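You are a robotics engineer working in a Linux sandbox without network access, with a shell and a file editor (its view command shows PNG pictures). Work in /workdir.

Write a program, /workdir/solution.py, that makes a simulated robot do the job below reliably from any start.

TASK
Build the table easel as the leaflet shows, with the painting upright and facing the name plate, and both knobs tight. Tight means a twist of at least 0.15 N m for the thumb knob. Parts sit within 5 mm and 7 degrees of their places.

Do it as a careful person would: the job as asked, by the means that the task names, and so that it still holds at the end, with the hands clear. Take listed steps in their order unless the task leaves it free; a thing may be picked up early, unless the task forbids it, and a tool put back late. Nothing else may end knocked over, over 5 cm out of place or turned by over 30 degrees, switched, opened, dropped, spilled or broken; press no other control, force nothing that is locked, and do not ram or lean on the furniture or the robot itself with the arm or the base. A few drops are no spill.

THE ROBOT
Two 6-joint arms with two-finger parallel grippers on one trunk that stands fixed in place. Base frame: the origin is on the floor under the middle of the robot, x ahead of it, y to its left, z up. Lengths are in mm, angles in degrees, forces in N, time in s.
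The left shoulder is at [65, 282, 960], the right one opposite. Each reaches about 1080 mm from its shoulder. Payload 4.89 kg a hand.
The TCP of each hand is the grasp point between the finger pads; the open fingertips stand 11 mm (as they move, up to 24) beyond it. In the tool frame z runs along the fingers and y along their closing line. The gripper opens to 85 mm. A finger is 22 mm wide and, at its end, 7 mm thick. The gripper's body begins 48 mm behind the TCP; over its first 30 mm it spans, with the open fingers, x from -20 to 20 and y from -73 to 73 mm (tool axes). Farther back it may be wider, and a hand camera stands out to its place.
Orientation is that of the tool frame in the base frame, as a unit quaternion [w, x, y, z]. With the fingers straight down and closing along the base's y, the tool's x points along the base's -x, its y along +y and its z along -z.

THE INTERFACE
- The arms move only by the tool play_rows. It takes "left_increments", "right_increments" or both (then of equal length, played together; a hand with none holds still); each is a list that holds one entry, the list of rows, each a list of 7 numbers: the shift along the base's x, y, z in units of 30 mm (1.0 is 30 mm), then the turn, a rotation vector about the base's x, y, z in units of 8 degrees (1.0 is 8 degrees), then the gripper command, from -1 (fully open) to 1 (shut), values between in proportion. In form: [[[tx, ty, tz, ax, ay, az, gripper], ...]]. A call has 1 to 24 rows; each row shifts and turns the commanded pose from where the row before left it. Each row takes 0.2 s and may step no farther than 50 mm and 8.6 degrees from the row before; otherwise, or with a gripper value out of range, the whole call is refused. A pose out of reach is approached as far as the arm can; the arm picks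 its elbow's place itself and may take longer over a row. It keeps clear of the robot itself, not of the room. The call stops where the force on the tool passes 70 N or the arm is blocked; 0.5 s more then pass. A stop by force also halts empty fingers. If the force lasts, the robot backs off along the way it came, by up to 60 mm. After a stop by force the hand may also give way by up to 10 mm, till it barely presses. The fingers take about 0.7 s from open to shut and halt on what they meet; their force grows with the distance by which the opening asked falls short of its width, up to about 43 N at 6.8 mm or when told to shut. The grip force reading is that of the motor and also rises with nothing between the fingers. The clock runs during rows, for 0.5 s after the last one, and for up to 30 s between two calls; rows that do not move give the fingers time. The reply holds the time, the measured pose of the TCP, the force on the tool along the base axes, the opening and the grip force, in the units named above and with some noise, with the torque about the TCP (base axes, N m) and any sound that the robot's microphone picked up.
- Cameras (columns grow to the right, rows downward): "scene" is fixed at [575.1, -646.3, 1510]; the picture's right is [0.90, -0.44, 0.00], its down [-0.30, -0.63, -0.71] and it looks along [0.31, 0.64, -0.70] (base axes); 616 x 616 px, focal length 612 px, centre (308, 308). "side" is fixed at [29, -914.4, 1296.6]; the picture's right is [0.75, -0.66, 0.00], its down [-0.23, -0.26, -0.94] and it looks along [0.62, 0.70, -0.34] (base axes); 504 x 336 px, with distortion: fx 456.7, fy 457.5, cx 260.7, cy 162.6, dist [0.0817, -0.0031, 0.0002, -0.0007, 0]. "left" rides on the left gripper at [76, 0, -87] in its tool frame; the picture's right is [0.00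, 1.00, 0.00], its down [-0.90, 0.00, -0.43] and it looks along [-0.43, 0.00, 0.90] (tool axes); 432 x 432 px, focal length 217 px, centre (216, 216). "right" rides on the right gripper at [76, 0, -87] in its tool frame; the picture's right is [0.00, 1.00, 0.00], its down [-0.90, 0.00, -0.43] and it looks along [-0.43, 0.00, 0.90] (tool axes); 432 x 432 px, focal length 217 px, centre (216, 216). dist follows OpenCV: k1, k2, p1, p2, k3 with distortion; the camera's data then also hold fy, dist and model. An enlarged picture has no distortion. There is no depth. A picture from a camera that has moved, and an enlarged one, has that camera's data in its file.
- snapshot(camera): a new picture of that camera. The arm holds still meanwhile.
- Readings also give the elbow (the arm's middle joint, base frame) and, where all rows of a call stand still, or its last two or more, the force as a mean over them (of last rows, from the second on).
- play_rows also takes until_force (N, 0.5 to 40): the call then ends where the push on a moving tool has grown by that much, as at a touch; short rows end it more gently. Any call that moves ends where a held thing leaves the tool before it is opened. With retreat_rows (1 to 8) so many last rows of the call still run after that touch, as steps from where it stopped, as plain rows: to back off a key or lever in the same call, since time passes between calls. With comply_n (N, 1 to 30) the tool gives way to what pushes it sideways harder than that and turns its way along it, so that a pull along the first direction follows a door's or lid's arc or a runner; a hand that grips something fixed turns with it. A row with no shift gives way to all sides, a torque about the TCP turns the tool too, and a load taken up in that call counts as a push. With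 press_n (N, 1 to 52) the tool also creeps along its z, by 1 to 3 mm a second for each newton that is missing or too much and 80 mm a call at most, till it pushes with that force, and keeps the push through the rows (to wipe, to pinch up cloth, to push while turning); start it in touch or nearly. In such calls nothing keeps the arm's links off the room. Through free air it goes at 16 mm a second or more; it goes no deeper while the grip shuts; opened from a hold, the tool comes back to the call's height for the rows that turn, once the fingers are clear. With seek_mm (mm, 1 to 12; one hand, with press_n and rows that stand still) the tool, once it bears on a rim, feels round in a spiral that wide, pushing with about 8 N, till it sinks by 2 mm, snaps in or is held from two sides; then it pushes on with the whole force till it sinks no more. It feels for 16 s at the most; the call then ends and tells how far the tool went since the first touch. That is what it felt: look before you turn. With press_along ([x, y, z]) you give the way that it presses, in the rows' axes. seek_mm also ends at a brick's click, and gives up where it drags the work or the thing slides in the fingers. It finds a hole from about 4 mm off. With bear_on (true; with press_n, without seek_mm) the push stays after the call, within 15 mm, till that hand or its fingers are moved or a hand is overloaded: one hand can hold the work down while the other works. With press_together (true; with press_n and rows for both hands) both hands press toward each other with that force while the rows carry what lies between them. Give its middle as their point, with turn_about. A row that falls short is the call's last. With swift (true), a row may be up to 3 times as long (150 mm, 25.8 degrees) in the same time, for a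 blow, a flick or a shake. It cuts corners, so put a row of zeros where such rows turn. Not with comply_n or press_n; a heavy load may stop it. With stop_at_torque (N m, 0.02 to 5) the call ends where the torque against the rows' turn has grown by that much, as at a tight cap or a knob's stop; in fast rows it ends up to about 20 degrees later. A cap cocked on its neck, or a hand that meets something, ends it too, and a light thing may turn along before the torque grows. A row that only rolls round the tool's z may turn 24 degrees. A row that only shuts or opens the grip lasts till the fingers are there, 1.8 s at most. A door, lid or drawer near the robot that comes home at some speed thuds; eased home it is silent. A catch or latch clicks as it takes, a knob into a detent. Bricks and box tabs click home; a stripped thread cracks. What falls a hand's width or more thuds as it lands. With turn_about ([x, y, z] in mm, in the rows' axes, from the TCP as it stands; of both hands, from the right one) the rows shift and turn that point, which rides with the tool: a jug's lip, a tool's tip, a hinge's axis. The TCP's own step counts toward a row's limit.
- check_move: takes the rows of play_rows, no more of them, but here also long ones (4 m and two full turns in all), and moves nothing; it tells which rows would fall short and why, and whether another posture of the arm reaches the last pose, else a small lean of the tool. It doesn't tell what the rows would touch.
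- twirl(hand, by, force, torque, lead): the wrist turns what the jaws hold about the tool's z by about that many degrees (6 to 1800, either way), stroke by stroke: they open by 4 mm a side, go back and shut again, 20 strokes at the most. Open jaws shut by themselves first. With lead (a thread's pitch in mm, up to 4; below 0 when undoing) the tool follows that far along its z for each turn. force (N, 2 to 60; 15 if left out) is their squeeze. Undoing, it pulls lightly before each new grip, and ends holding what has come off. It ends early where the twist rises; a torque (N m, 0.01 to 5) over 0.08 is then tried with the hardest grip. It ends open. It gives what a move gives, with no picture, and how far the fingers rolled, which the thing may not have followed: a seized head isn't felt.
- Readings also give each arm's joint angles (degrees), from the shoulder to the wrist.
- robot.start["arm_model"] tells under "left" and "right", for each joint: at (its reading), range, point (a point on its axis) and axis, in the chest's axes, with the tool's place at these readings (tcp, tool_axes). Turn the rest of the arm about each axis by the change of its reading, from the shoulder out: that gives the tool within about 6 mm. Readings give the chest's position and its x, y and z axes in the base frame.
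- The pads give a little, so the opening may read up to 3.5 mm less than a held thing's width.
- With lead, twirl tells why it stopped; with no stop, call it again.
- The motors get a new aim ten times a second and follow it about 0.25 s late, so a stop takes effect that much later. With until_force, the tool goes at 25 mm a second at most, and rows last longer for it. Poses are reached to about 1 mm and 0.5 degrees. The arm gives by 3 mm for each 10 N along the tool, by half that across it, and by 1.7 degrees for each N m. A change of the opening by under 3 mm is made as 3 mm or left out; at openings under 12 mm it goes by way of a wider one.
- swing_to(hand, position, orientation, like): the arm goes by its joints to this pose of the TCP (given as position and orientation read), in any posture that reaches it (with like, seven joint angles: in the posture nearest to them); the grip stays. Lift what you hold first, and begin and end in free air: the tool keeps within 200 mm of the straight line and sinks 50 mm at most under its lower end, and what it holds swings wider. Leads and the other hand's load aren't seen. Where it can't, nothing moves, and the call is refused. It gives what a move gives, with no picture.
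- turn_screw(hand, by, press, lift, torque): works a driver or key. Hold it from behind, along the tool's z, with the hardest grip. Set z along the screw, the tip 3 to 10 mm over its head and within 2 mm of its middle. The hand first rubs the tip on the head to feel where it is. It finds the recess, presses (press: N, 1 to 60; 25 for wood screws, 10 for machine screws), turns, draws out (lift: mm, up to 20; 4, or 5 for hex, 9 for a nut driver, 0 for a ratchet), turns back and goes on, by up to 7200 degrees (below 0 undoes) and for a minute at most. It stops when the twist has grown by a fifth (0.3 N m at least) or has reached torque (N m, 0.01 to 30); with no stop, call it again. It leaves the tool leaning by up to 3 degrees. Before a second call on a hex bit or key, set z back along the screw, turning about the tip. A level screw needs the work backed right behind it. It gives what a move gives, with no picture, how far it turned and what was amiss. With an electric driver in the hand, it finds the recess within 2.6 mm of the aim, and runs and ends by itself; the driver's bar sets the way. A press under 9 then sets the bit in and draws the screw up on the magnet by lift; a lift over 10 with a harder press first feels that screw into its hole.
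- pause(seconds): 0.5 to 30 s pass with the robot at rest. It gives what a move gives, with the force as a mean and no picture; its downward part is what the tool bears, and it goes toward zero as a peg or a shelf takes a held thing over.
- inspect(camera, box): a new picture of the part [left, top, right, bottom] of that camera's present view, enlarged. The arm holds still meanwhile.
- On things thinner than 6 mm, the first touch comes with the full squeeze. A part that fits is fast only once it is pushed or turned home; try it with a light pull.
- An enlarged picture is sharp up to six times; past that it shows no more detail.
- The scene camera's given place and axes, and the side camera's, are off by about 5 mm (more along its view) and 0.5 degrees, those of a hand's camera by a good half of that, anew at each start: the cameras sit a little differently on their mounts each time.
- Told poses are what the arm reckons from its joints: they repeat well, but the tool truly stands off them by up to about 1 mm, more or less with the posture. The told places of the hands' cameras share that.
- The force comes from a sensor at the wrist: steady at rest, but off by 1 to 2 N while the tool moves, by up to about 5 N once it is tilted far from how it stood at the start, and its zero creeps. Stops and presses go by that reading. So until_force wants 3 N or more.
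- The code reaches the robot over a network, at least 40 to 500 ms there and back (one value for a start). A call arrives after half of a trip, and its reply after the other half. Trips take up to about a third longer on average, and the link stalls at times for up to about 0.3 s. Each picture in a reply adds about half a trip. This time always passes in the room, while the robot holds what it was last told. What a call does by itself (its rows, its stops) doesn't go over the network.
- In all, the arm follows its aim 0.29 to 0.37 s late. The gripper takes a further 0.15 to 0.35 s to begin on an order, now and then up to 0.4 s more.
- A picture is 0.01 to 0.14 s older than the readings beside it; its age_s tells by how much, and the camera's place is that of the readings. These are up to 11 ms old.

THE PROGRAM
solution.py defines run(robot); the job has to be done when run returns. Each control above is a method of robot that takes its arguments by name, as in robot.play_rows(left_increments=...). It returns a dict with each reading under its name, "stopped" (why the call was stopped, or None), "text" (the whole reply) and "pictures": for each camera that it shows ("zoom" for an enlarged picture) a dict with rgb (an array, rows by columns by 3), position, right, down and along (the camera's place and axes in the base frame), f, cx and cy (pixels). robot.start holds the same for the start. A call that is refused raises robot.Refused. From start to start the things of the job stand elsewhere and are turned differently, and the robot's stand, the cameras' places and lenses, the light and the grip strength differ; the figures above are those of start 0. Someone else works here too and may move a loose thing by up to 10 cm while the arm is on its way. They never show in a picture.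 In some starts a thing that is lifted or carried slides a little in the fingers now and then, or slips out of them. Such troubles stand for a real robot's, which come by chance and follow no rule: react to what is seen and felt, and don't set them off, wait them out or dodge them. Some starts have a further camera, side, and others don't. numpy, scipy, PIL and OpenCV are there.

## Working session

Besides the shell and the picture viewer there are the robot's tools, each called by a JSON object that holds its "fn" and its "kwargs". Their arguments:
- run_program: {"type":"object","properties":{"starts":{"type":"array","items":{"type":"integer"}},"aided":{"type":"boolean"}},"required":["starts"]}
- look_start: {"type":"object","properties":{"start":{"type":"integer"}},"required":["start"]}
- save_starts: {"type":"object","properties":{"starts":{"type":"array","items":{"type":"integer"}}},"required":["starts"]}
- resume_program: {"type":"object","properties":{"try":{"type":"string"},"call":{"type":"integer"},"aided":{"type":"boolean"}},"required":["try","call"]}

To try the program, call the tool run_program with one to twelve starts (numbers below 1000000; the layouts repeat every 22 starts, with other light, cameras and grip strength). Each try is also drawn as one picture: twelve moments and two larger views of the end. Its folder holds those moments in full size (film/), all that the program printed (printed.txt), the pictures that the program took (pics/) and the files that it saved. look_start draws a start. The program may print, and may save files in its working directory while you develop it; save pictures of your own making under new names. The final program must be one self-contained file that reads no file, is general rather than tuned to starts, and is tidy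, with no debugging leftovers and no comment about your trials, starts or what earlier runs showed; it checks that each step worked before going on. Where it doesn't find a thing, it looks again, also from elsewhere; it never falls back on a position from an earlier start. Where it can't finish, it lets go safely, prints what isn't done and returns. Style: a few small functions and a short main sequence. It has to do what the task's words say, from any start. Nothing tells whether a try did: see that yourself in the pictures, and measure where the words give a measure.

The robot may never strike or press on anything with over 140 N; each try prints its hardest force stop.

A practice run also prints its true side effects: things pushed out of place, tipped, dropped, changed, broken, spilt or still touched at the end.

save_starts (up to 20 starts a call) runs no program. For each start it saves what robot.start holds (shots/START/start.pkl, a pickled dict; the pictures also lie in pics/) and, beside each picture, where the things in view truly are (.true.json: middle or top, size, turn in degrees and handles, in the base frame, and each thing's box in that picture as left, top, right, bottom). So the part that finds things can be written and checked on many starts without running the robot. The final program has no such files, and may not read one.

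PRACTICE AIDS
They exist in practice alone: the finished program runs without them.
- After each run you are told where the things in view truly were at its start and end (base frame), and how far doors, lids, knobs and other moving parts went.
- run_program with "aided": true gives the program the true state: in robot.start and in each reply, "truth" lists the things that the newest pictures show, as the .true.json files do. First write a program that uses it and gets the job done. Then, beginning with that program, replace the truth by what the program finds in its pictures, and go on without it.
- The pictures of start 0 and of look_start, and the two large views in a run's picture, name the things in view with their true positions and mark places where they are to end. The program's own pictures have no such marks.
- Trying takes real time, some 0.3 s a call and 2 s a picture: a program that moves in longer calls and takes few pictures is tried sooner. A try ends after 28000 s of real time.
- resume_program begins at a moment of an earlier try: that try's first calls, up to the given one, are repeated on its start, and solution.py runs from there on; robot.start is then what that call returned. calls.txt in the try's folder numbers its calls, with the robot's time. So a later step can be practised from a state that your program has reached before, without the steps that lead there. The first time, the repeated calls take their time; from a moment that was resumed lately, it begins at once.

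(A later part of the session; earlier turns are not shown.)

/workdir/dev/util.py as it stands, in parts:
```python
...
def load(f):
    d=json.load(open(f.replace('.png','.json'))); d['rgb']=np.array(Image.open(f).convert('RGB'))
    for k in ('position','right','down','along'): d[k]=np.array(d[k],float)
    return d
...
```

View /tmp/m2.png

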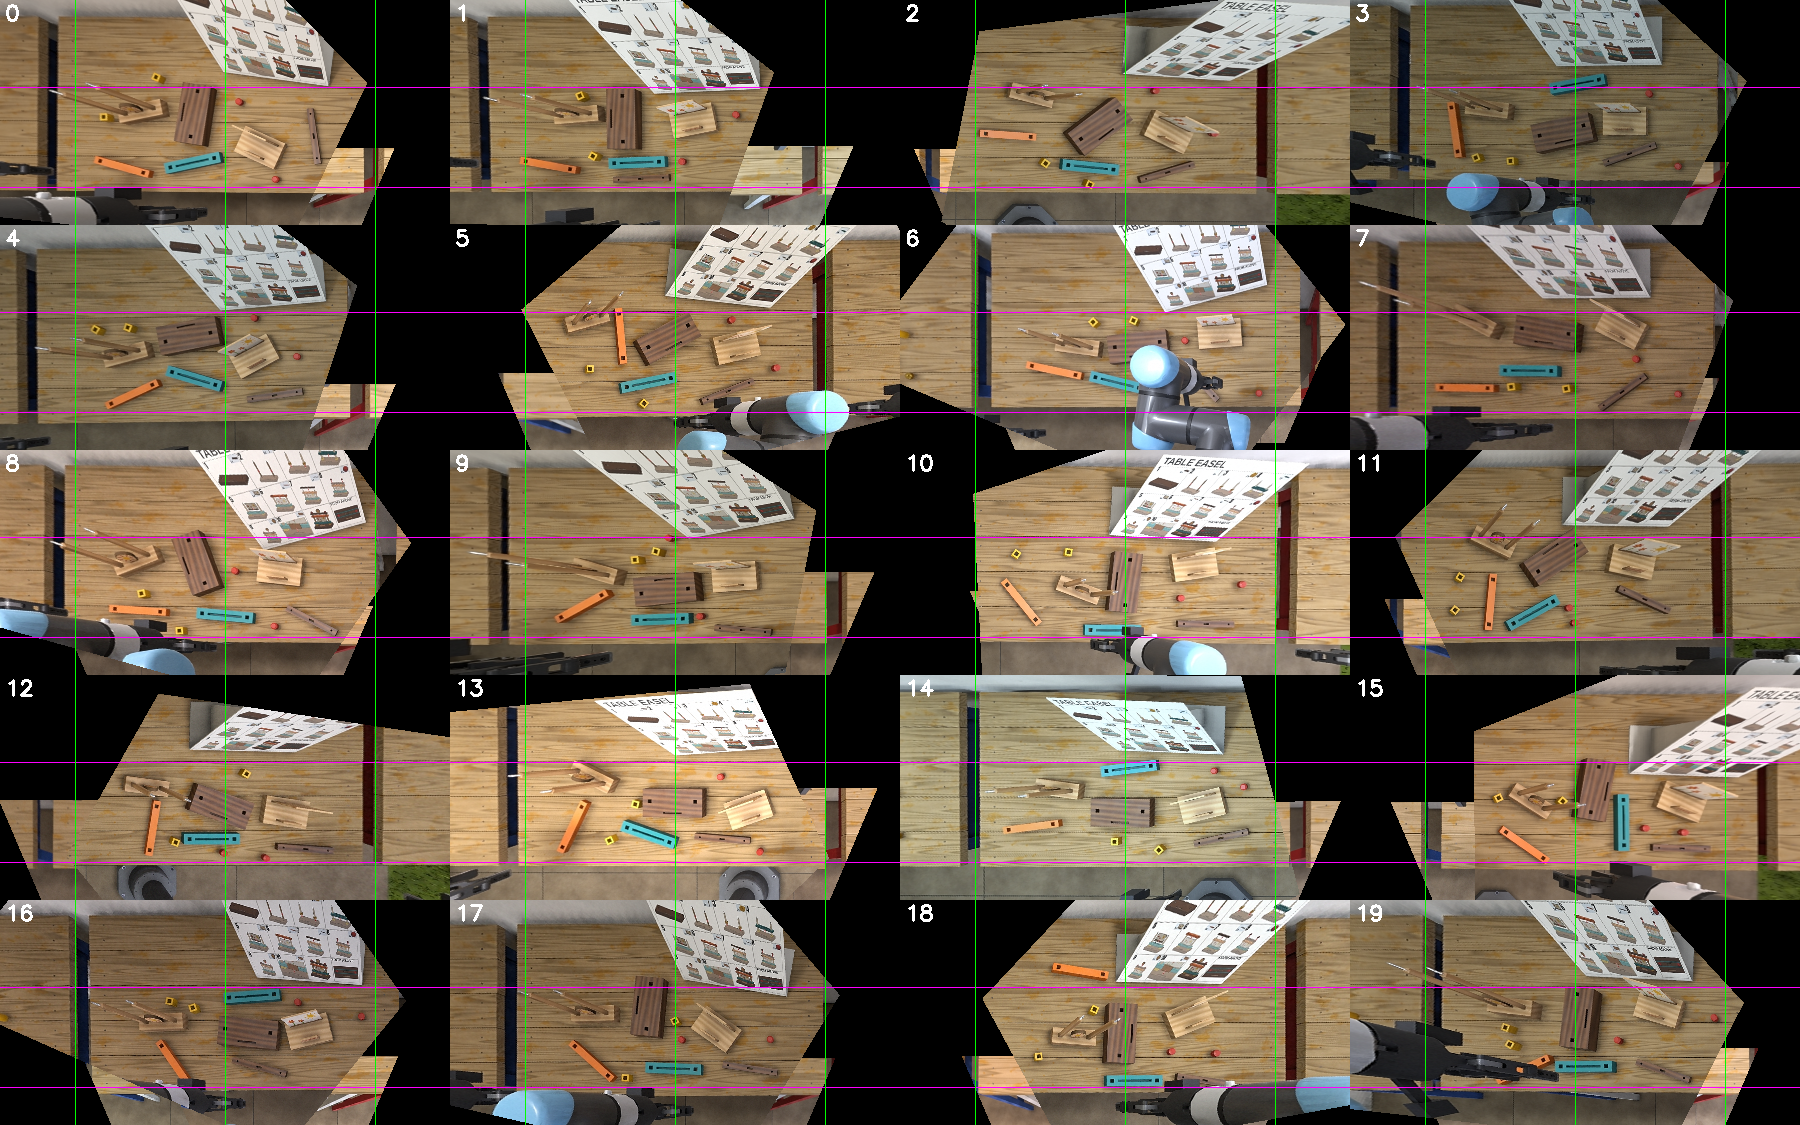

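```bash
cd /workdir/dev; cat > a_geometry.py <<'EOF'
"""Builds the table easel: posts, collars, ledge, painting, clamp bar, rail, knobs, crest, plate.

Poses are 4 x 4 matrices in the base frame (mm, degrees). A part's frame lies in the middle of
its underside, with x along its length and -y toward its front.
"""
from itertools import product

import cv2
import numpy as np
from numpy.linalg import inv, norm
from scipy.ndimage import gaussian_filter1d, maximum_filter1d
from scipy.spatial.transform import Rotation

TABLE = 740.0
X, Y, Z = np.eye(3)


class Trouble(Exception):
    """A step did not work out."""


class Slipped(Trouble):
    """The held part has left the fingers."""


# ---------------------------------------------------------------- poses

def shift(x=0.0, y=0.0, z=0.0):
    T = np.eye(4)
    T[:3, 3] = x, y, z
    return T


def turn(vector, about=(0, 0, 0)):
    """Rotation by a rotation vector (degrees) about a point."""
    T = np.eye(4)
    T[:3, :3] = Rotation.from_rotvec(vector, degrees=True).as_matrix()
    T[:3, 3] = about - T[:3, :3] @ about
    return T


def carry(T, points):
    return np.asarray(points, float) @ T[:3, :3].T + T[:3, 3]


def gap(A, B):
    """Shift and rotation vector that lead from pose A to pose B."""
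    return B[:3, 3] - A[:3, 3], Rotation.from_matrix(B[:3, :3] @ A[:3, :3].T).as_rotvec(degrees=True)


def line(A, B, step=40.0, angle=7.0):
    """Evenly spaced poses from A (left out) to B."""
    d, r = gap(A, B)
    n = int(max(norm(d) / step, norm(r) / angle)) + 1
    return [shift(*d * k / n) @ turn(r * k / n, A[:3, 3]) @ A for k in range(1, n + 1)]


def heading(T):
    return np.degrees(np.arctan2(T[1, 0], T[0, 0]))


def tool(point, yaw=0.0, lean=0.0):
    """Fingers down at a point; they lean toward the heading yaw, away from the camera."""
    return shift(*point) @ turn(yaw * Z) @ turn((180 - lean) * Y)


def twist(slide=(0, 0, 0), axis=(0, 0, 0), about=(0, 0, 0)):
    """A small motion: a slide (mm) and a turn (degrees) about a point."""
    w = np.radians(axis)
    return np.r_[slide - np.cross(w, about), w]


def flow(motion):
    """The rigid motion that a twist leads to."""
    v, w = motion[:3], motion[3:]
    return shift(*v + np.cross(w, v) / 2 + np.cross(w, np.cross(w, v)) / 6) @ turn(np.degrees(w))


# ---------------------------------------------------------------- the parts' shapes

def oblong(lx, ly, z, x=0.0, y=0.0):
    return np.array([(x + a * lx / 2, y + b * ly / 2, z) for a, b in ((1, 1), (-1, 1), (-1, -1), (1, -1))])


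def circle(r, z, x=0.0, n=24):
    a = np.arange(n) * 2 * np.pi / n
    return np.c_[x + r * np.cos(a), r * np.sin(a), np.full(n, z)]


def edge(a, b, face, other, outline=False):
    """Samples along an edge: point, direction, normals of both faces, seen only as an outline."""
    n = max(1, int(norm(b - a) / 2.5))
    return [np.r_[a + (b - a) * (k + 0.8) / (n + 0.6), (b - a) / norm(b - a), face, other, outline]
            for k in range(n)]


def loft(*rings, round_=False):
    """Edges of the convex body that spans these polygons."""
    rings = np.array(rings)
    along = np.roll(rings, -1, 1) - rings
    sides = np.cross(along[:-1], np.diff(rings, axis=0))
    cap = np.cross(along[0, 0], along[0, 1])
    faces = [np.tile(-cap, (rings.shape[1], 1)), *sides, np.tile(cap, (rings.shape[1], 1))]
    out = []
    for i, k in product(range(len(rings)), range(rings.shape[1])):
        out += edge(rings[i, k], rings[i, k] + along[i, k], faces[i][k], faces[i + 1][k])
        if i:
            out += edge(rings[i - 1, k], rings[i, k], faces[i][k], faces[i][k - 1], round_)
    return out


def block(lx, ly, top, bottom=0.0):
    return loft(oblong(lx, ly, bottom), oblong(lx, ly, top))


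def rim(ring, normal=Z):
    return [s for a, b in zip(ring, np.roll(ring, -1, 0)) for s in edge(a, b, normal, normal)]


def bores(ring, depth, places):
    """Rims of holes that go right through, at these places along x."""
    return [s for x in places for s in rim(ring + (x, 0, depth)) + rim(ring + (x, 0, 0), -Z)]


SPAN = 88.0                              # posts to either side of the easel's middle
POST_LINE, SLOT_LINE = 7.0, -37.5        # sockets and name plate slot in the base
SHOULDER = 162.0                         # a post's wood; the stud stands on it
HOLE = oblong(15.4, 15.4, 0)
DISC = circle(25, 0)[:, [1, 2, 0]] + (0, 0, 36)
EDGES = {
    'base': block(230, 110, 30) + rim(oblong(72.5, 7.8, 30, 0, SLOT_LINE))
    + rim(oblong(15, 15, 30, SPAN, POST_LINE)) + rim(oblong(15, 15, 30, -SPAN, POST_LINE)),
    'post': block(14, 14, SHOULDER) + loft(circle(3, SHOULDER, n=12), circle(3, 186, n=12), round_=True),
    'collar': block(28, 28, 20) + bores(HOLE, 20, [0]),
    'ledge': block(220, 42, 18) + bores(HOLE, 18, [-SPAN, SPAN]) + rim(oblong(133, 10.6, 18)),
    'painting': block(130, 6, 90),
    'bar': block(220, 28, 16) + bores(HOLE, 16, [-SPAN, SPAN]) + rim(oblong(133, 10.6, 0), -Z),
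    'rail': block(220, 26, 12) + bores(circle(4, 0, n=12), 12, [-SPAN, SPAN]) + rim(oblong(25, 9, 12)),
    'knob': loft(circle(9, 0), circle(13.3, 4), circle(13.3, 16), circle(9, 20), round_=True),
    'crest': block(24, 8, 9) + block(30, 12, 15, 9) + loft(DISC - 6 * Y, DISC + 6 * Y, round_=True),
    'plate': block(70, 6, 34),
    'post block': block(170, 60, 26),
    'panel block': block(170, 110, 18),
}
EDGES = {kind: np.array(samples) for kind, samples in EDGES.items()}
SIZE = {kind: np.ptp(samples[:, :3], axis=0) for kind, samples in EDGES.items()}
# Solid boxes of each kind of part: length, width, bottom, top.
SOLIDS = {kind: [(lx, ly, 0, lz)] for kind, (lx, ly, lz) in SIZE.items()}
SOLIDS['post'] = [(14, 14, 0, SHOULDER), (5, 5, SHOULDER, 186)]
SOLIDS['knob'] = [(19, 19, 0, 20), (26, 8, 4, 16), (8, 26, 4, 16)]
SOLIDS['crest'] = [(24, 8, 0, 9), (30, 12, 9, 56), (48, 12, 29, 43), (12, 12, 56, 60)]


class Part:
    def __init__(self, kind, T):
        self.kind, self.T = kind, T

    def at(self, x=0.0, y=0.0, z=0.0):
        return carry(self.T, (x, y, z))

    def middle(self):
        return self.at(z=SIZE[self.kind][2] / 2)

    def points(self, every=1):
        return carry(self.T, EDGES[self.kind][::every, :3])


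class Solids:
    """The boxes of some parts, for questions of distance and of sight."""

    def __init__(self, parts):
        boxes = [(inv(p.T @ shift(z=(lo + hi) / 2)), (lx / 2, ly / 2, (hi - lo) / 2))
                 for p in parts for lx, ly, lo, hi in SOLIDS[p.kind]]
        self.frames = np.array([b[0] for b in boxes]).reshape(-1, 4, 4)
        self.half = np.array([b[1] for b in boxes]).reshape(-1, 1, 3)

    def local(self, points):
        return points @ self.frames[:, :3, :3].transpose(0, 2, 1) + self.frames[:, None, :3, 3]

    def distance(self, points):
        out = np.abs(self.local(points)) - self.half
        return (norm(np.maximum(out, 0), axis=2) + np.minimum(out.max(2), 0)).min(0, initial=1e3)

    def hide(self, eye, points):
        start, half = self.local(eye[None]), self.half - 0.3
        ray = self.local(points) - start + 1e-9
        a, b = (-half - start) / ray, (half - start) / ray
        enter, leave = np.minimum(a, b).max(2), np.maximum(a, b).min(2)
        return ((enter < leave) & (enter < 1) & (leave > 0)).any(0)


# ---------------------------------------------------------------- the arm's shape

UPPER, FORE, ASIDE, WRIST, HAND = 425.0, 392.2, 133.3, 100.0, 242.0
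MOUNT = shift(75.8, 0, -86.9) @ turn(-25.5 * Y) @ turn(90 * Z)


def joints(side, T):
    """Swing, upper arm, elbow, wrist pitch, wrist yaw and roll (radians), or None if out of reach."""
    z = T[:3, 2]
    w = T[:3, 3] - HAND * z - (60, side * 420, 960)
    if np.hypot(w[0], w[1]) < 280:
        return None
    swing = np.arctan2(w[1], w[0]) + side * np.arcsin(ASIDE / np.hypot(w[0], w[1]))
    ahead, left = np.array([[np.cos(swing), np.sin(swing), 0], [-np.sin(swing), np.cos(swing), 0]])
    link = np.array([-z[2] * left[1], z[2] * left[0], z[0] * left[1] - z[1] * left[0]])
    link /= norm(link) + 1e-9
    r, h = (w - WRIST * link) @ ahead, w[2] - WRIST * link[2]
    bend = (r * r + h * h - UPPER ** 2 - FORE ** 2) / (2 * UPPER * FORE)
    pitch = np.arctan2(link[2], link @ ahead)
    roll = np.arctan2(T[:3, 1] @ link, -T[:3, 0] @ link)
    if not -0.8 < bend < 0.985 or abs(roll) > 2.95 or abs(z @ left) > 0.88 or not -1.0 < pitch < 1.5:
        return None
    elbow = np.arccos(bend)
    upper = np.arctan2(r, h) - np.arctan2(FORE * np.sin(elbow), UPPER + FORE * bend)
    return np.array([swing, upper, elbow, pitch, np.arcsin(z @ left), roll])


def links(side, q):
    """Tool pose and the balls (x, y, z, radius) of forearm and wrist at these joint angles."""
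    swing, upper, elbow, pitch, yaw, roll = q
    ahead, left = np.array([[np.cos(swing), np.sin(swing), 0], [-np.sin(swing), np.cos(swing), 0]])
    knee = (60, side * 420, 960) + UPPER * (np.sin(upper) * ahead + np.cos(upper) * Z)
    end = knee + FORE * (np.sin(upper + elbow) * ahead + np.cos(upper + elbow) * Z)
    link = np.cos(pitch) * ahead + np.sin(pitch) * Z
    z = np.cos(yaw) * (np.sin(pitch) * ahead - np.cos(pitch) * Z) + np.sin(yaw) * left
    across = np.cos(yaw) * left - np.sin(yaw) * (np.sin(pitch) * ahead - np.cos(pitch) * Z)
    first = end - side * ASIDE * left
    T = shift(*first + WRIST * link + HAND * z)
    T[:3, :3] = np.c_[np.sin(roll) * across - np.cos(roll) * link, np.cos(roll) * across + np.sin(roll) * link, z]
    balls = np.r_[np.linspace(knee, end, 9), np.linspace(end + side * 30 * left, first, 5),
                  np.linspace(first - 30 * link, first + WRIST * link, 4), [first + WRIST * link - 30 * z]]
    return T, np.c_[balls, np.full(len(balls), 52.0)]


def fingertip(opening):
    """How far the fingertips stand beyond the TCP."""
    return np.sqrt(57.0 ** 2 - (opening / 2 - 5) ** 2) - 32.0


def gripper(opening):
    """Balls (x, y, z, radius) of the gripper in the tool frame."""
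    tip, y = fingertip(opening), opening / 2
    finger = [(x, y + 3.5, tip - 3.5 - 7 * k, 3.6) for x in (-7.5, 0, 7.5) for k in range(5)]
    finger += [(x, y + dy, tip - dz, r) for x in (-6, 6)
               for dy, dz, r in ((8, 27, 7), (12, 40, 9), (22, 50, 11))]
    finger += [(x, dy, z, 13) for x in (-7, 7) for dy, z in
               ((10, -61), (28, -61), (44 + y * 0.38, tip - 66), (48 + y * 0.28, -75), (46 + y * 0.3, -92))]
    body = [(0, 0, -85, 27), (0, 0, -112, 39)] + [(0, 0, z, 43) for z in (-140, -170, -200)]
    body += [(x, dy, z, 13) for dy in (-7, 7) for x, z in ((-45, -102), (-45, -120), (50, -125))]
    body += [(x, dy, z, 12) for dy in (-9, 9) for x, z in ((80, -97), (73, -107), (87, -109), (80, -118))]
    return np.r_[finger, np.array(finger) * (1, -1, 1, 1), body]
EOF
python - <<'EOF'
from a_geometry import *
import pickle, glob, json
M=[]
for s in range(20):
    d=pickle.load(open(f'../shots/{s}/start.pkl','rb'))
    for h,side in (('left',1),('right',-1)):
        q=d[h+'_orientation']; T=shift(*d[h+'_position']); T[:3,:3]=Rotation.from_quat([*q[1:],q[0]]).as_matrix()
        p=d['pictures'][h]; C=shift(*p['position']); C[:3,:3]=np.c_[p['right'],p['down'],p['along']]
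        M.append(inv(T)@C)
        j=joints(side,T); T2,b=links(side,j)
        if s<2: print(np.degrees(j).round(1),d[h+'_joint angles'],np.abs(T2-T).max(), b[0], d[h+'_elbow'])
print(np.mean(M,0).round(4)); print(MOUNT.round(4))
T=tool((800,100,800),40,30); print(np.abs(links(1,joints(1,T))[0]-T).max(), np.degrees(joints(1,T)))
for k in EDGES: print(k,len(EDGES[k]),SIZE[k])
EOF
```

```text
[ 2.  12.8 95.9  0.1 -0.1  2. ] [-2.1, 12.9, 0.0, 95.9, 108.8, 89.9, -2.0] 9.993891580961645e-08 [ 154.45012478  423.30768533 1374.35882173   52.        ] [154.8, 416.1, 1373.9]
[13.3  4.5 95.8 -0.  -0.1 13.3] [13.2, 4.5, 0.0, 95.9, 100.4, 90.1, 13.3] 9.730763395054964e-08 [  92.48373784 -412.30553466 1383.68691504   52.        ] [91.0, -406.0, 1384.1]
[ 4.5 17.  87.6  0.   0.   4.5] [-4.6, 17.0, 0.0, 87.6, 104.7, 90.0, -4.6] 9.9690396382357e-08 [ 184.07304169  429.78689325 1366.36817918   52.        ] [185.1, 423.1, 1366.0]
[11.9  2.6 95.3  0.   0.  11.9] [11.8, 2.6, 0.0, 95.3, 97.9, 90.0, 11.8] 9.785674137674505e-08 [  78.8095706  -416.04171991 1384.56510934   52.        ] [76.9, -408.8, 1385.0]
[[-1.00000e-04 -9.02700e-01 -4.30400e-01  7.63978e+01]
 [ 1.00000e+00 -1.00000e-04  0.00000e+00 -7.12000e-02]
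 [-1.00000e-04 -4.30400e-01  9.02700e-01 -8.70924e+01]
 [ 0.00000e+00  0.00000e+00  0.00000e+00  1.00000e+00]]
[[  0.      -0.9026  -0.4305  75.8   ]
 [  1.       0.       0.       0.    ]
 [  0.      -0.4305   0.9026 -86.9   ]
 [  0.       0.       0.       1.    ]]
9.986467830458423e-08 [-21.46626541  52.60612098  74.22482437  15.41813387  26.05718659
 -57.8780906 ]
base 704 [230. 110.  30.]
post 428 [ 14.  14. 186.]
collar 168 [28. 28. 20.]
ledge 654 [220.  42.  18.]
painting 360 [130.   6.  90.]
bar 630 [220.  28.  16.]
rail 482 [220.  26.  12.]
knob 288 [26.6 26.6 20. ]
crest 324 [50. 12. 61.]
plate 172 [70.  6. 34.]
post block 408 [170.  60.  26.]
panel block 476 [170. 110.  18.]
```

```bash
cd /workdir/dev; sed -i '/^MOUNT = /d' a_geometry.py; cat > b_vision.py <<'EOF'


# ---------------------------------------------------------------- fitting parts to pictures

class View:
    """A picture, its camera's pose, and the balls of the robot that may hide things in it."""

    def __init__(self, picture, eye, balls):
        self.rgb, self.eye, self.balls = picture['rgb'], eye, balls
        self.f, self.centre = picture['f'], np.array([picture['cx'], picture['cy']]) - 0.5
        self.image = 16 * np.sqrt(self.rgb.astype(np.float32) + 8)

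    def project(self, points):
        p = carry(inv(self.eye), points)
        return self.centre + self.f * p[..., :2] / np.maximum(p[..., 2:], 1)

    def sample(self, pixels):
        u, v = np.clip(pixels, -9, 9999).astype(np.float32).reshape(len(pixels), -1, 2).transpose(2, 0, 1)
        values = cv2.remap(self.image, u, v, cv2.INTER_LINEAR, borderMode=cv2.BORDER_REPLICATE)
        return values.reshape(*pixels.shape[:-1], 3)

    def shows(self, points, border=5):
        """Which points lie in the picture and not behind the robot."""
        pixels = self.project(points)
        inside = ((pixels > border) & (pixels < np.array(self.rgb.shape[1::-1]) - border)).all(1)
        rays, balls = points[inside] - self.eye[:3, 3], self.balls[:, :3] - self.eye[:3, 3]
        along = np.clip(rays @ balls.T, 0, (rays ** 2).sum(1, keepdims=True)) / norm(rays, axis=1, keepdims=True)
        miss = (balls ** 2).sum(1) - 2 * along * (rays @ balls.T) / norm(rays, axis=1, keepdims=True) + along ** 2
        inside[inside] = (miss > (self.balls[:, 3] + 1) ** 2).all(1)
        return inside


def visible_edges(part, view, others):
    """Points and directions of those edges of a part that the view shows."""
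    samples, eye = EDGES[part.kind], view.eye[:3, 3]
    sight = carry(inv(part.T), eye) - samples[:, :3]
    one, two = (samples[:, 6:9] * sight).sum(1) > 0, (samples[:, 9:12] * sight).sum(1) > 0
    samples = samples[np.where(samples[:, 12] > 0, one != two, one | two)]
    points, directions = carry(part.T, samples[:, :3]), samples[:, 3:6] @ part.T[:3, :3].T
    seen = view.shows(points) & ~Solids([part, *others]).hide(eye, points)
    return points[seen], directions[seen]


def edge_profiles(part, views, others, reach):
    """For each visible edge point: pixels moved per unit twist, and the contrast across the edge."""
    gains, profiles = [np.zeros((0, 6))], [np.zeros((0, 2 * reach + 1))]
    for view in views:
        points, directions = visible_edges(part, view, others)
        if not len(points):
            continue
        pixels = view.project(points)
        along = view.project(points + 0.1 * directions) - pixels
        along /= norm(along, axis=1, keepdims=True) + 1e-9
        across = along[:, ::-1] * (1, -1)
        gain = np.stack([((view.project(points + 0.01 * e) - pixels) * across).sum(1) for e in (X, Y, Z)], 1) * 100
        grid = (pixels[:, None, None] + np.arange(-reach - 3, reach + 4)[:, None, None] * across[:, None, None]
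                + np.arange(-2, 3)[:, None] * along[:, None, None])
        contrast = norm(gaussian_filter1d(view.sample(grid).mean(2), 1.0, axis=1, order=1), axis=2)[:, 3:-3]
        gains.append(np.c_[gain, np.cross(points, gain)])
        profiles.append(contrast)
    return np.vstack(gains), np.vstack(profiles)


def edge_offsets(profiles, width):
    """Where the nearest clear edge lies in each profile (pixels), and how much it is trusted."""
    reach, rows = profiles.shape[1] // 2, np.arange(len(profiles))
    middle = profiles[:, 1:-1]
    peaks = middle * (middle >= profiles[:, :-2]) * (middle > profiles[:, 2:])
    best = (peaks * np.exp(-0.5 * (np.arange(1 - reach, reach) / width) ** 2)).argmax(1)
    a, b, c = (profiles[rows, best + k] for k in range(3))
    offsets = best + 1 - reach + np.clip(0.5 * (c - a) / (2 * b - a - c + 1e-6), -0.5, 0.5)
    clear = peaks[rows, best] ** 2 / (peaks[rows, best] ** 2 + 3.0 ** 2)
    return offsets, clear / (1 + (offsets / (0.6 * width)) ** 2) ** 2


def best_step(gains, profiles, steps=6):
    """The grid point, within one unit each way, that lays the most edge points on contrast."""
    reach, every = profiles.shape[1] // 2, len(gains) // 300 + 1
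    gains, profiles = gains[::every], profiles[::every]
    slack = int(np.median(norm(gains, axis=1)) / steps * 0.6)
    support = maximum_filter1d(profiles / (profiles + 6.0), 2 * slack + 1, axis=1)
    support = gaussian_filter1d(support, 0.5 + slack / 2, axis=1)
    grid = np.array(list(product(np.linspace(-1, 1, 2 * steps + 1), repeat=3)))
    columns = np.clip(np.rint(grid @ gains.T).astype(int) + reach, 0, 2 * reach)
    score = support[np.arange(len(gains)), columns].mean(1)
    return grid[(score * (1 - 0.02 * (grid ** 2).sum(1))).argmax()]


def fit(part, views, others, freedoms):
    """Moves a part onto its edges in the views; gives the share of them that was found.

    freedoms are twists, each as large as its doubt; the first three are searched through.
    """
    freedoms, moved = np.array(freedoms), np.zeros(len(freedoms))
    start = part.T
    for scale in (1.0, 0.25):
        gains, _ = edge_profiles(part, views, others, 1)
        if len(gains) < 8:
            return 0.0
        reach = int(min(150, np.abs(gains @ freedoms[:3].T).sum(1).max() * scale)) + 4
        gains, profiles = edge_profiles(part, views, others, reach)
        moved[:3] += scale * best_step(gains @ freedoms[:3].T * scale, profiles)
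        part.T = flow(moved @ freedoms) @ start
    for width in (4.0, 3.0, 2.0, 2.0, 1.5):
        gains, profiles = edge_profiles(part, views, others, 9)
        offsets, trust = edge_offsets(profiles, width)
        gains = gains @ freedoms.T
        weighted = gains.T * trust / 4.0
        moved += np.linalg.solve(weighted @ gains + np.eye(len(moved)), weighted @ offsets - moved)
        part.T = flow(moved @ freedoms) @ start
    return float(np.mean((trust > 0.12) & (np.abs(offsets) < 1.2))) if len(trust) >= 8 else 0.0


def lying(part, mm=8.0, degrees=5.0, loose=0.3):
    """Freedoms of a part that rests on something level; loose is the doubt of height and tilt."""
    foot = part.at()
    return [twist(mm * X), twist(mm * Y), twist(axis=degrees * Z, about=part.middle()), twist(loose * Z),
            twist(axis=loose * X, about=foot), twist(axis=loose * Y, about=foot)]
EOF
cat > c_robot.py <<'EOF'


# ---------------------------------------------------------------- the hands

def camera_pose(picture):
    T = shift(*picture['position'])
    T[:3, :3] = Rotation.from_matrix(np.c_[picture['right'], picture['down'], picture['along']]).as_matrix()
    return T


class Hand:
    """One arm with its gripper and camera."""

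    def __init__(self, cell, name, side):
        self.cell, self.name, self.side = cell, name, side
        self.aim = self.pose()                                  # the commanded pose
        self.opening, self.asked = 85.0, 85.0
        self.held = self.hold = None                            # a part, and its pose in the tool frame
        self.picture = cell.robot.start['pictures'][name]
        self.mount = inv(self.aim) @ camera_pose(self.picture)  # the camera as told
        self.lens = self.mount                                  # the camera as calibrated
        self.home = tool((440, side * 400, 1060))

    def reading(self, what):
        return self.cell.readings[f'{self.name}_{what}']

    def pose(self):
        T = shift(*self.reading('position'))
        T[:3, :3] = Rotation.from_quat(np.roll(self.reading('orientation'), -1)).as_matrix()
        return T

    def balls(self, T=None, opening=None):
        """The balls of gripper, wrist and forearm with the tool at T; None if out of reach."""
        q = joints(self.side, self.aim if T is None else T)
        if q is None and T is not None:
            return None
        balls = gripper(self.opening if opening is None else opening)
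        balls[:, :3] = carry(self.aim if T is None else T, balls[:, :3])
        return balls if q is None else np.r_[balls, links(self.side, q)[1]]

    def room(self, T, solids, opening=None, load=None):
        """The least distance of the arm at T, and of its load (tool frame), from the solids."""
        balls = self.balls(T, opening)
        if balls is None:
            return -1e3
        if load is not None:
            balls = np.r_[balls, np.c_[carry(T, load), np.zeros(len(load))]]
        return (np.minimum(solids.distance(balls[:, :3]), balls[:, 2] - TABLE + 4) - balls[:, 3]).min()

    def note(self, reply):
        self.cell.readings.update(reply)
        if self.held:
            self.held.T = self.pose() @ self.hold
        return reply['stopped']

    def follow(self, poses, rest=0, **options):
        """Plays rows through these poses and tells why they stopped early, if they did."""
        poses = list(poses) + [poses[-1] if poses else self.aim] * rest
        for i in range(0, len(poses), 24):
            path = [self.aim] + poses[i:i + 24]
            rows = [[*(d / 30).tolist(), *(r / 8).tolist(), 1 - self.asked / 42.5]
                    for d, r in map(gap, path, path[1:])]
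            stopped = self.note(self.cell.robot.play_rows(**{f'{self.name}_increments': [rows]}, **options))
            self.aim = self.pose() if stopped else path[-1]
            if stopped and "row's line" in stopped:
                way = path[-1][:3, 3] - path[0][:3, 3]
                self.aim = shift(*way * (way @ (self.aim - path[0])[:3, 3]) / (way @ way)) @ path[0]
            if stopped:
                return stopped
        return None

    def move(self, T, step=40.0, rest=0):
        """Goes straight to T."""
        self.glide(line(self.aim, T, step), rest)

    def glide(self, poses, rest=0):
        stopped = self.follow(poses, rest)
        if stopped:
            raise Trouble(f'the {self.name} hand {stopped}')

    def open(self, opening):
        self.asked = float(np.clip(opening, 0, 85))
        self.follow([self.aim])
        self.opening = float(np.clip(self.reading('opening'), 0, 85))

    def raised(self, T, height):
        """Joint angles for T lifted by this much, and drawn in as far as the reach demands."""
        inward = (60, self.side * 420, T[2, 3]) - T[:3, 3]
        for pull in range(0, 260, 20):
            q = joints(self.side, shift(*height * Z + pull * inward / norm(inward)) @ T)
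            if q is not None:
                return q
        raise Trouble(f'the {self.name} hand cannot reach there')

    def route(self, goal):
        """Poses that lead to the goal, over the lowest height that clears everything."""
        solids = self.cell.solids(but=[self.held])
        load = carry(self.hold, EDGES[self.held.kind][::4, :3]) if self.held else None
        ends = [self.room(T, solids, load=load) for T in (self.aim, goal)]
        best = (-1e9, None)
        for height in (0, 830, 880, 930, 980, 1030, 1080, 1130, 1180):
            stops = [self.raised(T, max(0, h - T[2, 3])) for T, h in
                     ((self.aim, 0), (self.aim, height), (goal, height), (goal, 0))]
            path = []
            for a, b in zip(stops, stops[1:]):
                n = int(np.abs((b - a) * (1000, 900, 600, 400, 400, 200)).sum() / 22) + 1
                path += [links(self.side, a + (b - a) * k / n)[0] for k in range(1, n + 1)]
            spare = min(self.room(T, solids, load=load) - min(25, *(end - 2 + 0.25 * norm((T - E)[:3, 3])
                        for end, E in zip(ends, (self.aim, goal)))) for T in path)
            best = max(best, (spare, path), key=lambda option: option[0])
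            if spare >= 0:
                break
        rows = [self.aim]
        for T, following in zip(best[1], best[1][1:]):
            d, r = gap(rows[-1], following)
            if norm(d) > 44 or norm(r) > 8:
                rows += line(rows[-1], T, 46, 8.3)
        return rows[1:] + line(rows[-1], goal, 46, 8.3)

    def travel(self, goal, rest=0):
        """Goes to the goal through free air, with the other hand at home."""
        for other in self.cell.hands:
            if other is not self and goal is not self.home and norm((other.aim - other.home)[:3, 3]) > 5:
                other.travel(other.home)
        self.glide(self.route(goal), rest)

    def look(self, points=None, margin=0.0):
        """A picture from the hand's camera, enlarged to these points if any are given."""
        box = window(self.picture, self.aim @ self.lens, points, margin)
        picture = self.cell.robot.inspect(camera=self.name, box=box)['pictures']['zoom']
        T = camera_pose(picture) @ inv(self.mount)
        balls = self.balls()
        view = View(picture, T @ self.lens, balls[norm(balls[:, :3] - carry(T, self.lens[:3, 3]), axis=1) > 45])
        view.tool = T
        return view


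def window(picture, eye, points, margin):
    """The square of a camera's picture that holds these points and a margin (mm) around them."""
    size = picture['rgb'].shape[0]
    if points is None:
        return [0, 0, size, size]
    p = carry(inv(eye), points)
    pixels = np.clip((picture['cx'], picture['cy']) + picture['f'] * p[:, :2] / np.maximum(p[:, 2:], 1), 0, size)
    side = int(np.clip(np.ptp(pixels, axis=0).max() + 2 * margin * picture['f'] / p[:, 2].mean(), size / 5, size))
    left, top = np.clip((pixels.min(0) + pixels.max(0) - side) / 2, 0, size - side).astype(int).tolist()
    return [left, top, left + side, top + side]


class Cell:
    """The robot and what it knows of the table."""

    def __init__(self, robot):
        self.robot, self.readings, self.parts = robot, dict(robot.start), {}
        self.hands = [Hand(self, 'left', 1), Hand(self, 'right', -1)]

    def others(self, *but):
        return [part for part in self.parts.values() if part not in but]

    def solids(self, but=()):
        return Solids(self.others(*but))

    def look(self, points=None, margin=0.0):
        """A picture from the scene camera, enlarged to these points if any are given."""
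        start = self.robot.start['pictures']['scene']
        box = window(start, camera_pose(start), points, margin)
        picture = self.robot.inspect(camera='scene', box=box)['pictures']['zoom']
        return View(picture, camera_pose(picture), np.vstack([hand.balls() for hand in self.hands]))
EOF
cat > t_truth.py <<'EOF'


NAMES = {'easel base': 'base', 'easel post': 'post', 'collar': 'collar', 'easel ledge': 'ledge', 'panel painting': 'painting',
         'clamp bar': 'bar', 'top rail': 'rail', 'sun crest': 'crest', 'stamped name plate': 'plate', 'thumb knob': 'knob',
         'post block': 'post block', 'panel block': 'panel block'}


def true_parts(things):
    parts = {}
    for t in things:
        kind = NAMES.get(t['name'])
        if kind:
            name = kind
            if kind in ('post', 'collar', 'knob'):
                name = kind + (' 2' if kind + ' 1' in parts else ' 1')
            parts[name] = Part(kind, shift(*t['centre'][:2], t['foot_top_z'][0]) @ turn(t['yaw'] * Z))
    if 'panel block' not in parts and 'plate' in parts and 'painting' in parts:
        parts['panel block'] = Part('panel block', shift(*(parts['plate'].at() + parts['painting'].at())[:2] / 2, 740) @ turn(heading(parts['plate'].T) * Z))
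    if 'post block' not in parts and 'crest' in parts:
        parts['post block'] = Part('post block', shift(*parts['crest'].at()[:2], 740) @ turn(heading(parts['crest'].T) * Z))
    return parts


def dump(view):
    return dict(rgb=view.rgb, eye=view.eye, balls=view.balls, f=view.f, cx=view.centre[0] + .5, cy=view.centre[1] + .5, tool=getattr(view, 'tool', None))


def undump(d):
    v = View(d, d['eye'], d['balls']); v.tool = d['tool']
    return v


def overlay(view, parts, others=(), scale=1, color=(0, 255, 0)):
    im = cv2.resize(view.rgb, None, fx=scale, fy=scale, interpolation=cv2.INTER_CUBIC)
    for p in parts:
        pts, _ = visible_edges(p, view, [o for o in others if o is not p])
        for u, v in (view.project(pts) + .5) * scale - .5:
            cv2.circle(im, (int(round(u * 16)), int(round(v * 16))), 12, color, -1, cv2.LINE_AA, 4)
    return im
EOF
cat > t_collect.py <<'EOF'


def aimed(hand, target, yaw, lean, distance, row=-0.25):
    T = tool((0, 0, 0), yaw, lean)
    eye = T @ hand.lens
    ray = eye[:3, 2] + row * eye[:3, 1]
    return shift(*target - eye[:3, 3] - distance * ray / norm(ray)) @ T


def run(robot):
    import pickle
    cell = Cell(robot)
    cell.parts = true_parts(robot.start['truth'])
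    out = {'truth': robot.start['truth'], 'survey': [], 'calib': {}, 'close': []}
    for h in cell.hands:
        h.travel(h.home)
    out['survey'].append(dump(cell.look()))
    for h in cell.hands:
        for y in (130, 400):
            h.travel(tool((740, h.side * y, 1080), 0, -8), rest=2)
            out['survey'].append(dump(h.look()))
        base = cell.parts['base']
        views = []
        for yaw, lean, dist in ((0, 0, 260), (70, 10, 260), (-70, 10, 260), (0, 25, 260), (110, 0, 260), (-110, 0, 260), (0, -15, 260), (40, 0, 260), (-40, 0, 260)):
            T = aimed(h, base.middle(), yaw, lean, dist)
            if h.room(T, cell.solids()) > 15:
                h.travel(T, rest=3)
                views.append(dump(h.look(base.points(), 15)))
        out['calib'][h.name] = views
        for name, part in cell.parts.items():
            if part.at()[1] * h.side > 0 and name in ('knob 1', 'knob 2', 'rail', 'crest', 'collar 1', 'ledge', 'bar', 'post 1', 'plate', 'painting'):
                for yaw, lean in ((0, -10), (0, 5), (0, 20), (0, 35)):
                    T = aimed(h, part.middle(), yaw, lean, 170 + SIZE[part.kind].max() / 4)
                    if h.room(T, cell.solids()) > 15:
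                        h.travel(T, rest=3)
                        out['close'].append((name, h.name, dump(h.look(part.points(), 12))))
                        break
    out['mount'] = {h.name: h.mount for h in cell.hands}
    pickle.dump(out, open('data.pkl', 'wb'))
EOF
cat a_geometry.py b_vision.py c_robot.py t_truth.py t_collect.py > ../solution.py
```

```text
(no output)
```

{"fn": "run_program", "kwargs": {"starts": [0,3,4,12], "aided": true}}

```text
start 0: the program ran to its end; ended at 89 s after 47 calls; force stops 0; side effects: none; picture: runs/007_start0/film.png
truly, at the start (base frame, mm): easel base middle [882.0, 116.0, 755.0], turned 172.0 degrees; easel post middle [880.0, 378.0, 839.0], turned -78.0 degrees; collar middle [870.0, 474.0, 750.0], turned -88.0 degrees; easel post middle [903.0, 271.0, 839.0], turned -78.0 degrees; collar middle [1027.0, 270.0, 750.0], turned 158.0 degrees; easel ledge middle [695.0, 127.0, 749.0], turned -77.0 degrees; panel painting middle [789.0, -150.0, 791.0], turned -114.0 degrees; clamp bar middle [676.0, 407.0, 748.0], turned 75.0 degrees; top rail middle [805.0, -345.0, 746.0], turned 9.0 degrees; sun crest middle [892.0, 325.0, 787.0], turned -78.0 degrees; stamped name plate middle [725.0, -122.0, 765.0], turned -114.0 degrees; thumb knob middle [937.0, -51.0, 750.0], turned -79.0 degrees; thumb knob middle [633.0, -197.0, 750.0], turned -1.0 degrees; post block middle [892.0, 325.0, 753.0], turned -78.0 degrees; panel block middle [757.0, -136.0, 749.0], turned -114.0 degrees
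truly, at the end (base frame, mm): easel base middle [882.0, 116.0, 755.0], turned 172.0 degrees; easel post middle [880.0, 378.0, 839.0], turned -78.0 degrees; collar middle [870.0, 474.0, 750.0], turned -88.0 degrees; easel post middle [903.0, 271.0, 839.0], turned -78.0 degrees; collar middle [1027.0, 270.0, 750.0], turned 158.0 degrees; easel ledge middle [695.0, 127.0, 749.0], turned -77.0 degrees; panel painting middle [789.0, -150.0, 791.0], turned -114.0 degrees; clamp bar middle [676.0, 407.0, 748.0], turned 75.0 degrees; top rail middle [805.0, -345.0, 746.0], turned 9.0 degrees; sun crest middle [892.0, 325.0, 787.0], turned -78.0 degrees; stamped name plate middle [725.0, -122.0, 765.0], turned -114.0 degrees; thumb knob middle [937.0, -51.0, 750.0], turned -79.0 degrees; thumb knob middle [633.0, -197.0, 750.0], turned -1.0 degrees; panel block middle [757.0, -136.0, 749.0], turned -114.0 degrees; leaflet middle [1127.0, -203.0, 873.0], turned -97.0 degrees

start 3: the program ran to its end; ended at 134 s after 63 calls; force stops 0; side effects: none; picture: runs/007_start3/film.png
truly, at the start (base frame, mm): easel base middle [811.0, 48.0, 755.0], turned -77.0 degrees; easel post middle [911.0, 403.0, 839.0], turned -96.0 degrees; collar middle [713.0, 397.0, 750.0], turned -68.0 degrees; easel post middle [899.0, 293.0, 839.0], turned -96.0 degrees; collar middle [701.0, 260.0, 750.0], turned -85.0 degrees; easel ledge middle [1006.0, -2.0, 749.0], turned 100.0 degrees; panel painting middle [895.0, -189.0, 791.0], turned -90.0 degrees; clamp bar middle [825.0, 488.0, 748.0], turned 8.0 degrees; top rail middle [732.0, -206.0, 746.0], turned 110.0 degrees; sun crest middle [905.0, 348.0, 787.0], turned -96.0 degrees; stamped name plate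 middle [825.0, -189.0, 765.0], turned -90.0 degrees; thumb knob middle [969.0, -284.0, 750.0], turned 154.0 degrees; thumb knob middle [683.0, -399.0, 750.0], turned 11.0 degrees; panel block middle [860.0, -189.0, 749.0], turned -90.0 degrees; post block middle [905.0, 348.0, 753.0], turned -96.0 degrees
truly, at the end (base frame, mm): easel base middle [811.0, 48.0, 755.0], turned -77.0 degrees; easel post middle [911.0, 403.0, 839.0], turned -96.0 degrees; collar middle [713.0, 397.0, 750.0], turned -68.0 degrees; easel post middle [899.0, 293.0, 839.0], turned -96.0 degrees; collar middle [701.0, 260.0, 750.0], turned -85.0 degrees; easel ledge middle [1006.0, -2.0, 749.0], turned 100.0 degrees; panel painting middle [895.0, -189.0, 791.0], turned -90.0 degrees; clamp bar middle [825.0, 488.0, 748.0], turned 8.0 degrees; top rail middle [732.0, -206.0, 746.0], turned 110.0 degrees; sun crest middle [905.0, 348.0, 787.0], turned -96.0 degrees; stamped name plate middle [825.0, -189.0, 765.0], turned -90.0 degrees; thumb knob middle [969.0, -284.0, 750.0], turned 154.0 degrees; thumb knob middle [683.0, -399.0, 750.0], turned 11.0 degrees; panel block middle [860.0, -189.0, 749.0], turned -90.0 degrees

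start 4: the program ran to its end; ended at 76 s after 40 calls; force stops 0; side effects: none; picture: runs/007_start4/film.png
truly, at the start (base frame, mm): easel base middle [916.0, 110.0, 755.0], turned 101.0 degrees; easel post middle [833.0, 411.0, 839.0], turned -75.0 degrees; collar middle [947.0, 480.0, 750.0], turned 148.0 degrees; easel post middle [861.0, 305.0, 839.0], turned -75.0 degrees; collar middle [953.0, 353.0, 750.0], turned -22.0 degrees; easel ledge middle [751.0, 100.0, 749.0], turned -107.0 degrees; panel painting middle [866.0, -118.0, 791.0], turned -62.0 degrees; clamp bar middle [692.0, 345.0, 748.0], turned 114.0 degrees; top rail middle [680.0, -212.0, 746.0], turned 98.0 degrees; sun crest middle [847.0, 358.0, 787.0], turned -75.0 degrees; stamped name plate middle [804.0, -151.0, 765.0], turned -62.0 degrees; thumb knob middle [988.0, -136.0, 750.0], turned -94.0 degrees; thumb knob middle [833.0, -302.0, 750.0], turned 171.0 degrees; post block middle [847.0, 358.0, 753.0], turned -75.0 degrees; panel block middle [835.0, -135.0, 749.0], turned -62.0 degrees
truly, at the end (base frame, mm): easel base middle [916.0, 110.0, 755.0], turned 101.0 degrees; easel post middle [833.0, 411.0, 839.0], turned -75.0 degrees; collar middle [947.0, 480.0, 750.0], turned 148.0 degrees; easel post middle [861.0, 305.0, 839.0], turned -75.0 degrees; collar middle [953.0, 353.0, 750.0], turned -22.0 degrees; easel ledge middle [751.0, 100.0, 749.0], turned -107.0 degrees; panel painting middle [866.0, -118.0, 791.0], turned -62.0 degrees; clamp bar middle [692.0, 345.0, 748.0], turned 114.0 degrees; top rail middle [680.0, -212.0, 746.0], turned 98.0 degrees; sun crest middle [847.0, 358.0, 787.0], turned -75.0 degrees; stamped name plate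 middle [804.0, -151.0, 765.0], turned -62.0 degrees; thumb knob middle [988.0, -136.0, 750.0], turned -94.0 degrees; thumb knob middle [833.0, -302.0, 750.0], turned 171.0 degrees; panel block middle [835.0, -135.0, 749.0], turned -62.0 degrees; leaflet middle [1133.0, -200.0, 873.0], turned -86.0 degrees

start 12: the program ran to its end; ended at 113 s after 55 calls; force stops 0; side effects: none; picture: runs/007_start12/film.png
truly, at the start (base frame, mm): easel base middle [826.0, 41.0, 755.0], turned -109.0 degrees; easel post middle [913.0, 383.0, 839.0], turned -98.0 degrees; collar middle [953.0, -64.0, 750.0], turned 58.0 degrees; easel post middle [898.0, 274.0, 839.0], turned -98.0 degrees; collar middle [683.0, 214.0, 750.0], turned -110.0 degrees; easel ledge middle [695.0, 70.0, 749.0], turned -90.0 degrees; panel painting middle [835.0, -228.0, 791.0], turned -99.0 degrees; clamp bar middle [737.0, 301.0, 748.0], turned -9.0 degrees; top rail middle [651.0, -306.0, 746.0], turned -94.0 degrees; sun crest middle [906.0, 329.0, 787.0], turned -98.0 degrees; stamped name plate middle [765.0, -217.0, 765.0], turned -99.0 degrees; thumb knob middle [617.0, -148.0, 750.0], turned -129.0 degrees; thumb knob middle [636.0, 19.0, 750.0], turned 90.0 degrees; panel block middle [800.0, -223.0, 749.0], turned -99.0 degrees
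truly, at the end (base frame, mm): easel base middle [826.0, 41.0, 755.0], turned -109.0 degrees; easel post middle [913.0, 383.0, 839.0], turned -98.0 degrees; collar middle [953.0, -64.0, 750.0], turned 58.0 degrees; easel post middle [898.0, 274.0, 839.0], turned -98.0 degrees; collar middle [683.0, 214.0, 750.0], turned -110.0 degrees; easel ledge middle [695.0, 70.0, 749.0], turned -90.0 degrees; panel painting middle [835.0, -228.0, 791.0], turned -99.0 degrees; clamp bar middle [737.0, 301.0, 748.0], turned -9.0 degrees; top rail middle [651.0, -306.0, 746.0], turned -94.0 degrees; sun crest middle [906.0, 329.0, 787.0], turned -98.0 degrees; stamped name plate middle [765.0, -217.0, 765.0], turned -99.0 degrees; thumb knob middle [617.0, -148.0, 750.0], turned -129.0 degrees; thumb knob middle [636.0, 19.0, 750.0], turned 90.0 degrees; panel block middle [800.0, -223.0, 749.0], turned -99.0 degrees
```

```bash
cd /workdir; ls runs runs/007*
```

```text
runs:
002_start0
003_start0
004_start8
005_start13
006_start22
007_start0
007_start12
007_start3
007_start4

runs/007_start0:
calls.txt
data.pkl
film
film.png
pics
printed.txt
solution.py

runs/007_start12:
calls.txt
data.pkl
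film
film.png
pics
printed.txt
solution.py

runs/007_start3:
calls.txt
data.pkl
film
film.png
pics
printed.txt
solution.py

runs/007_start4:
calls.txt
data.pkl
film
film.png
pics
printed.txt
solution.py
```

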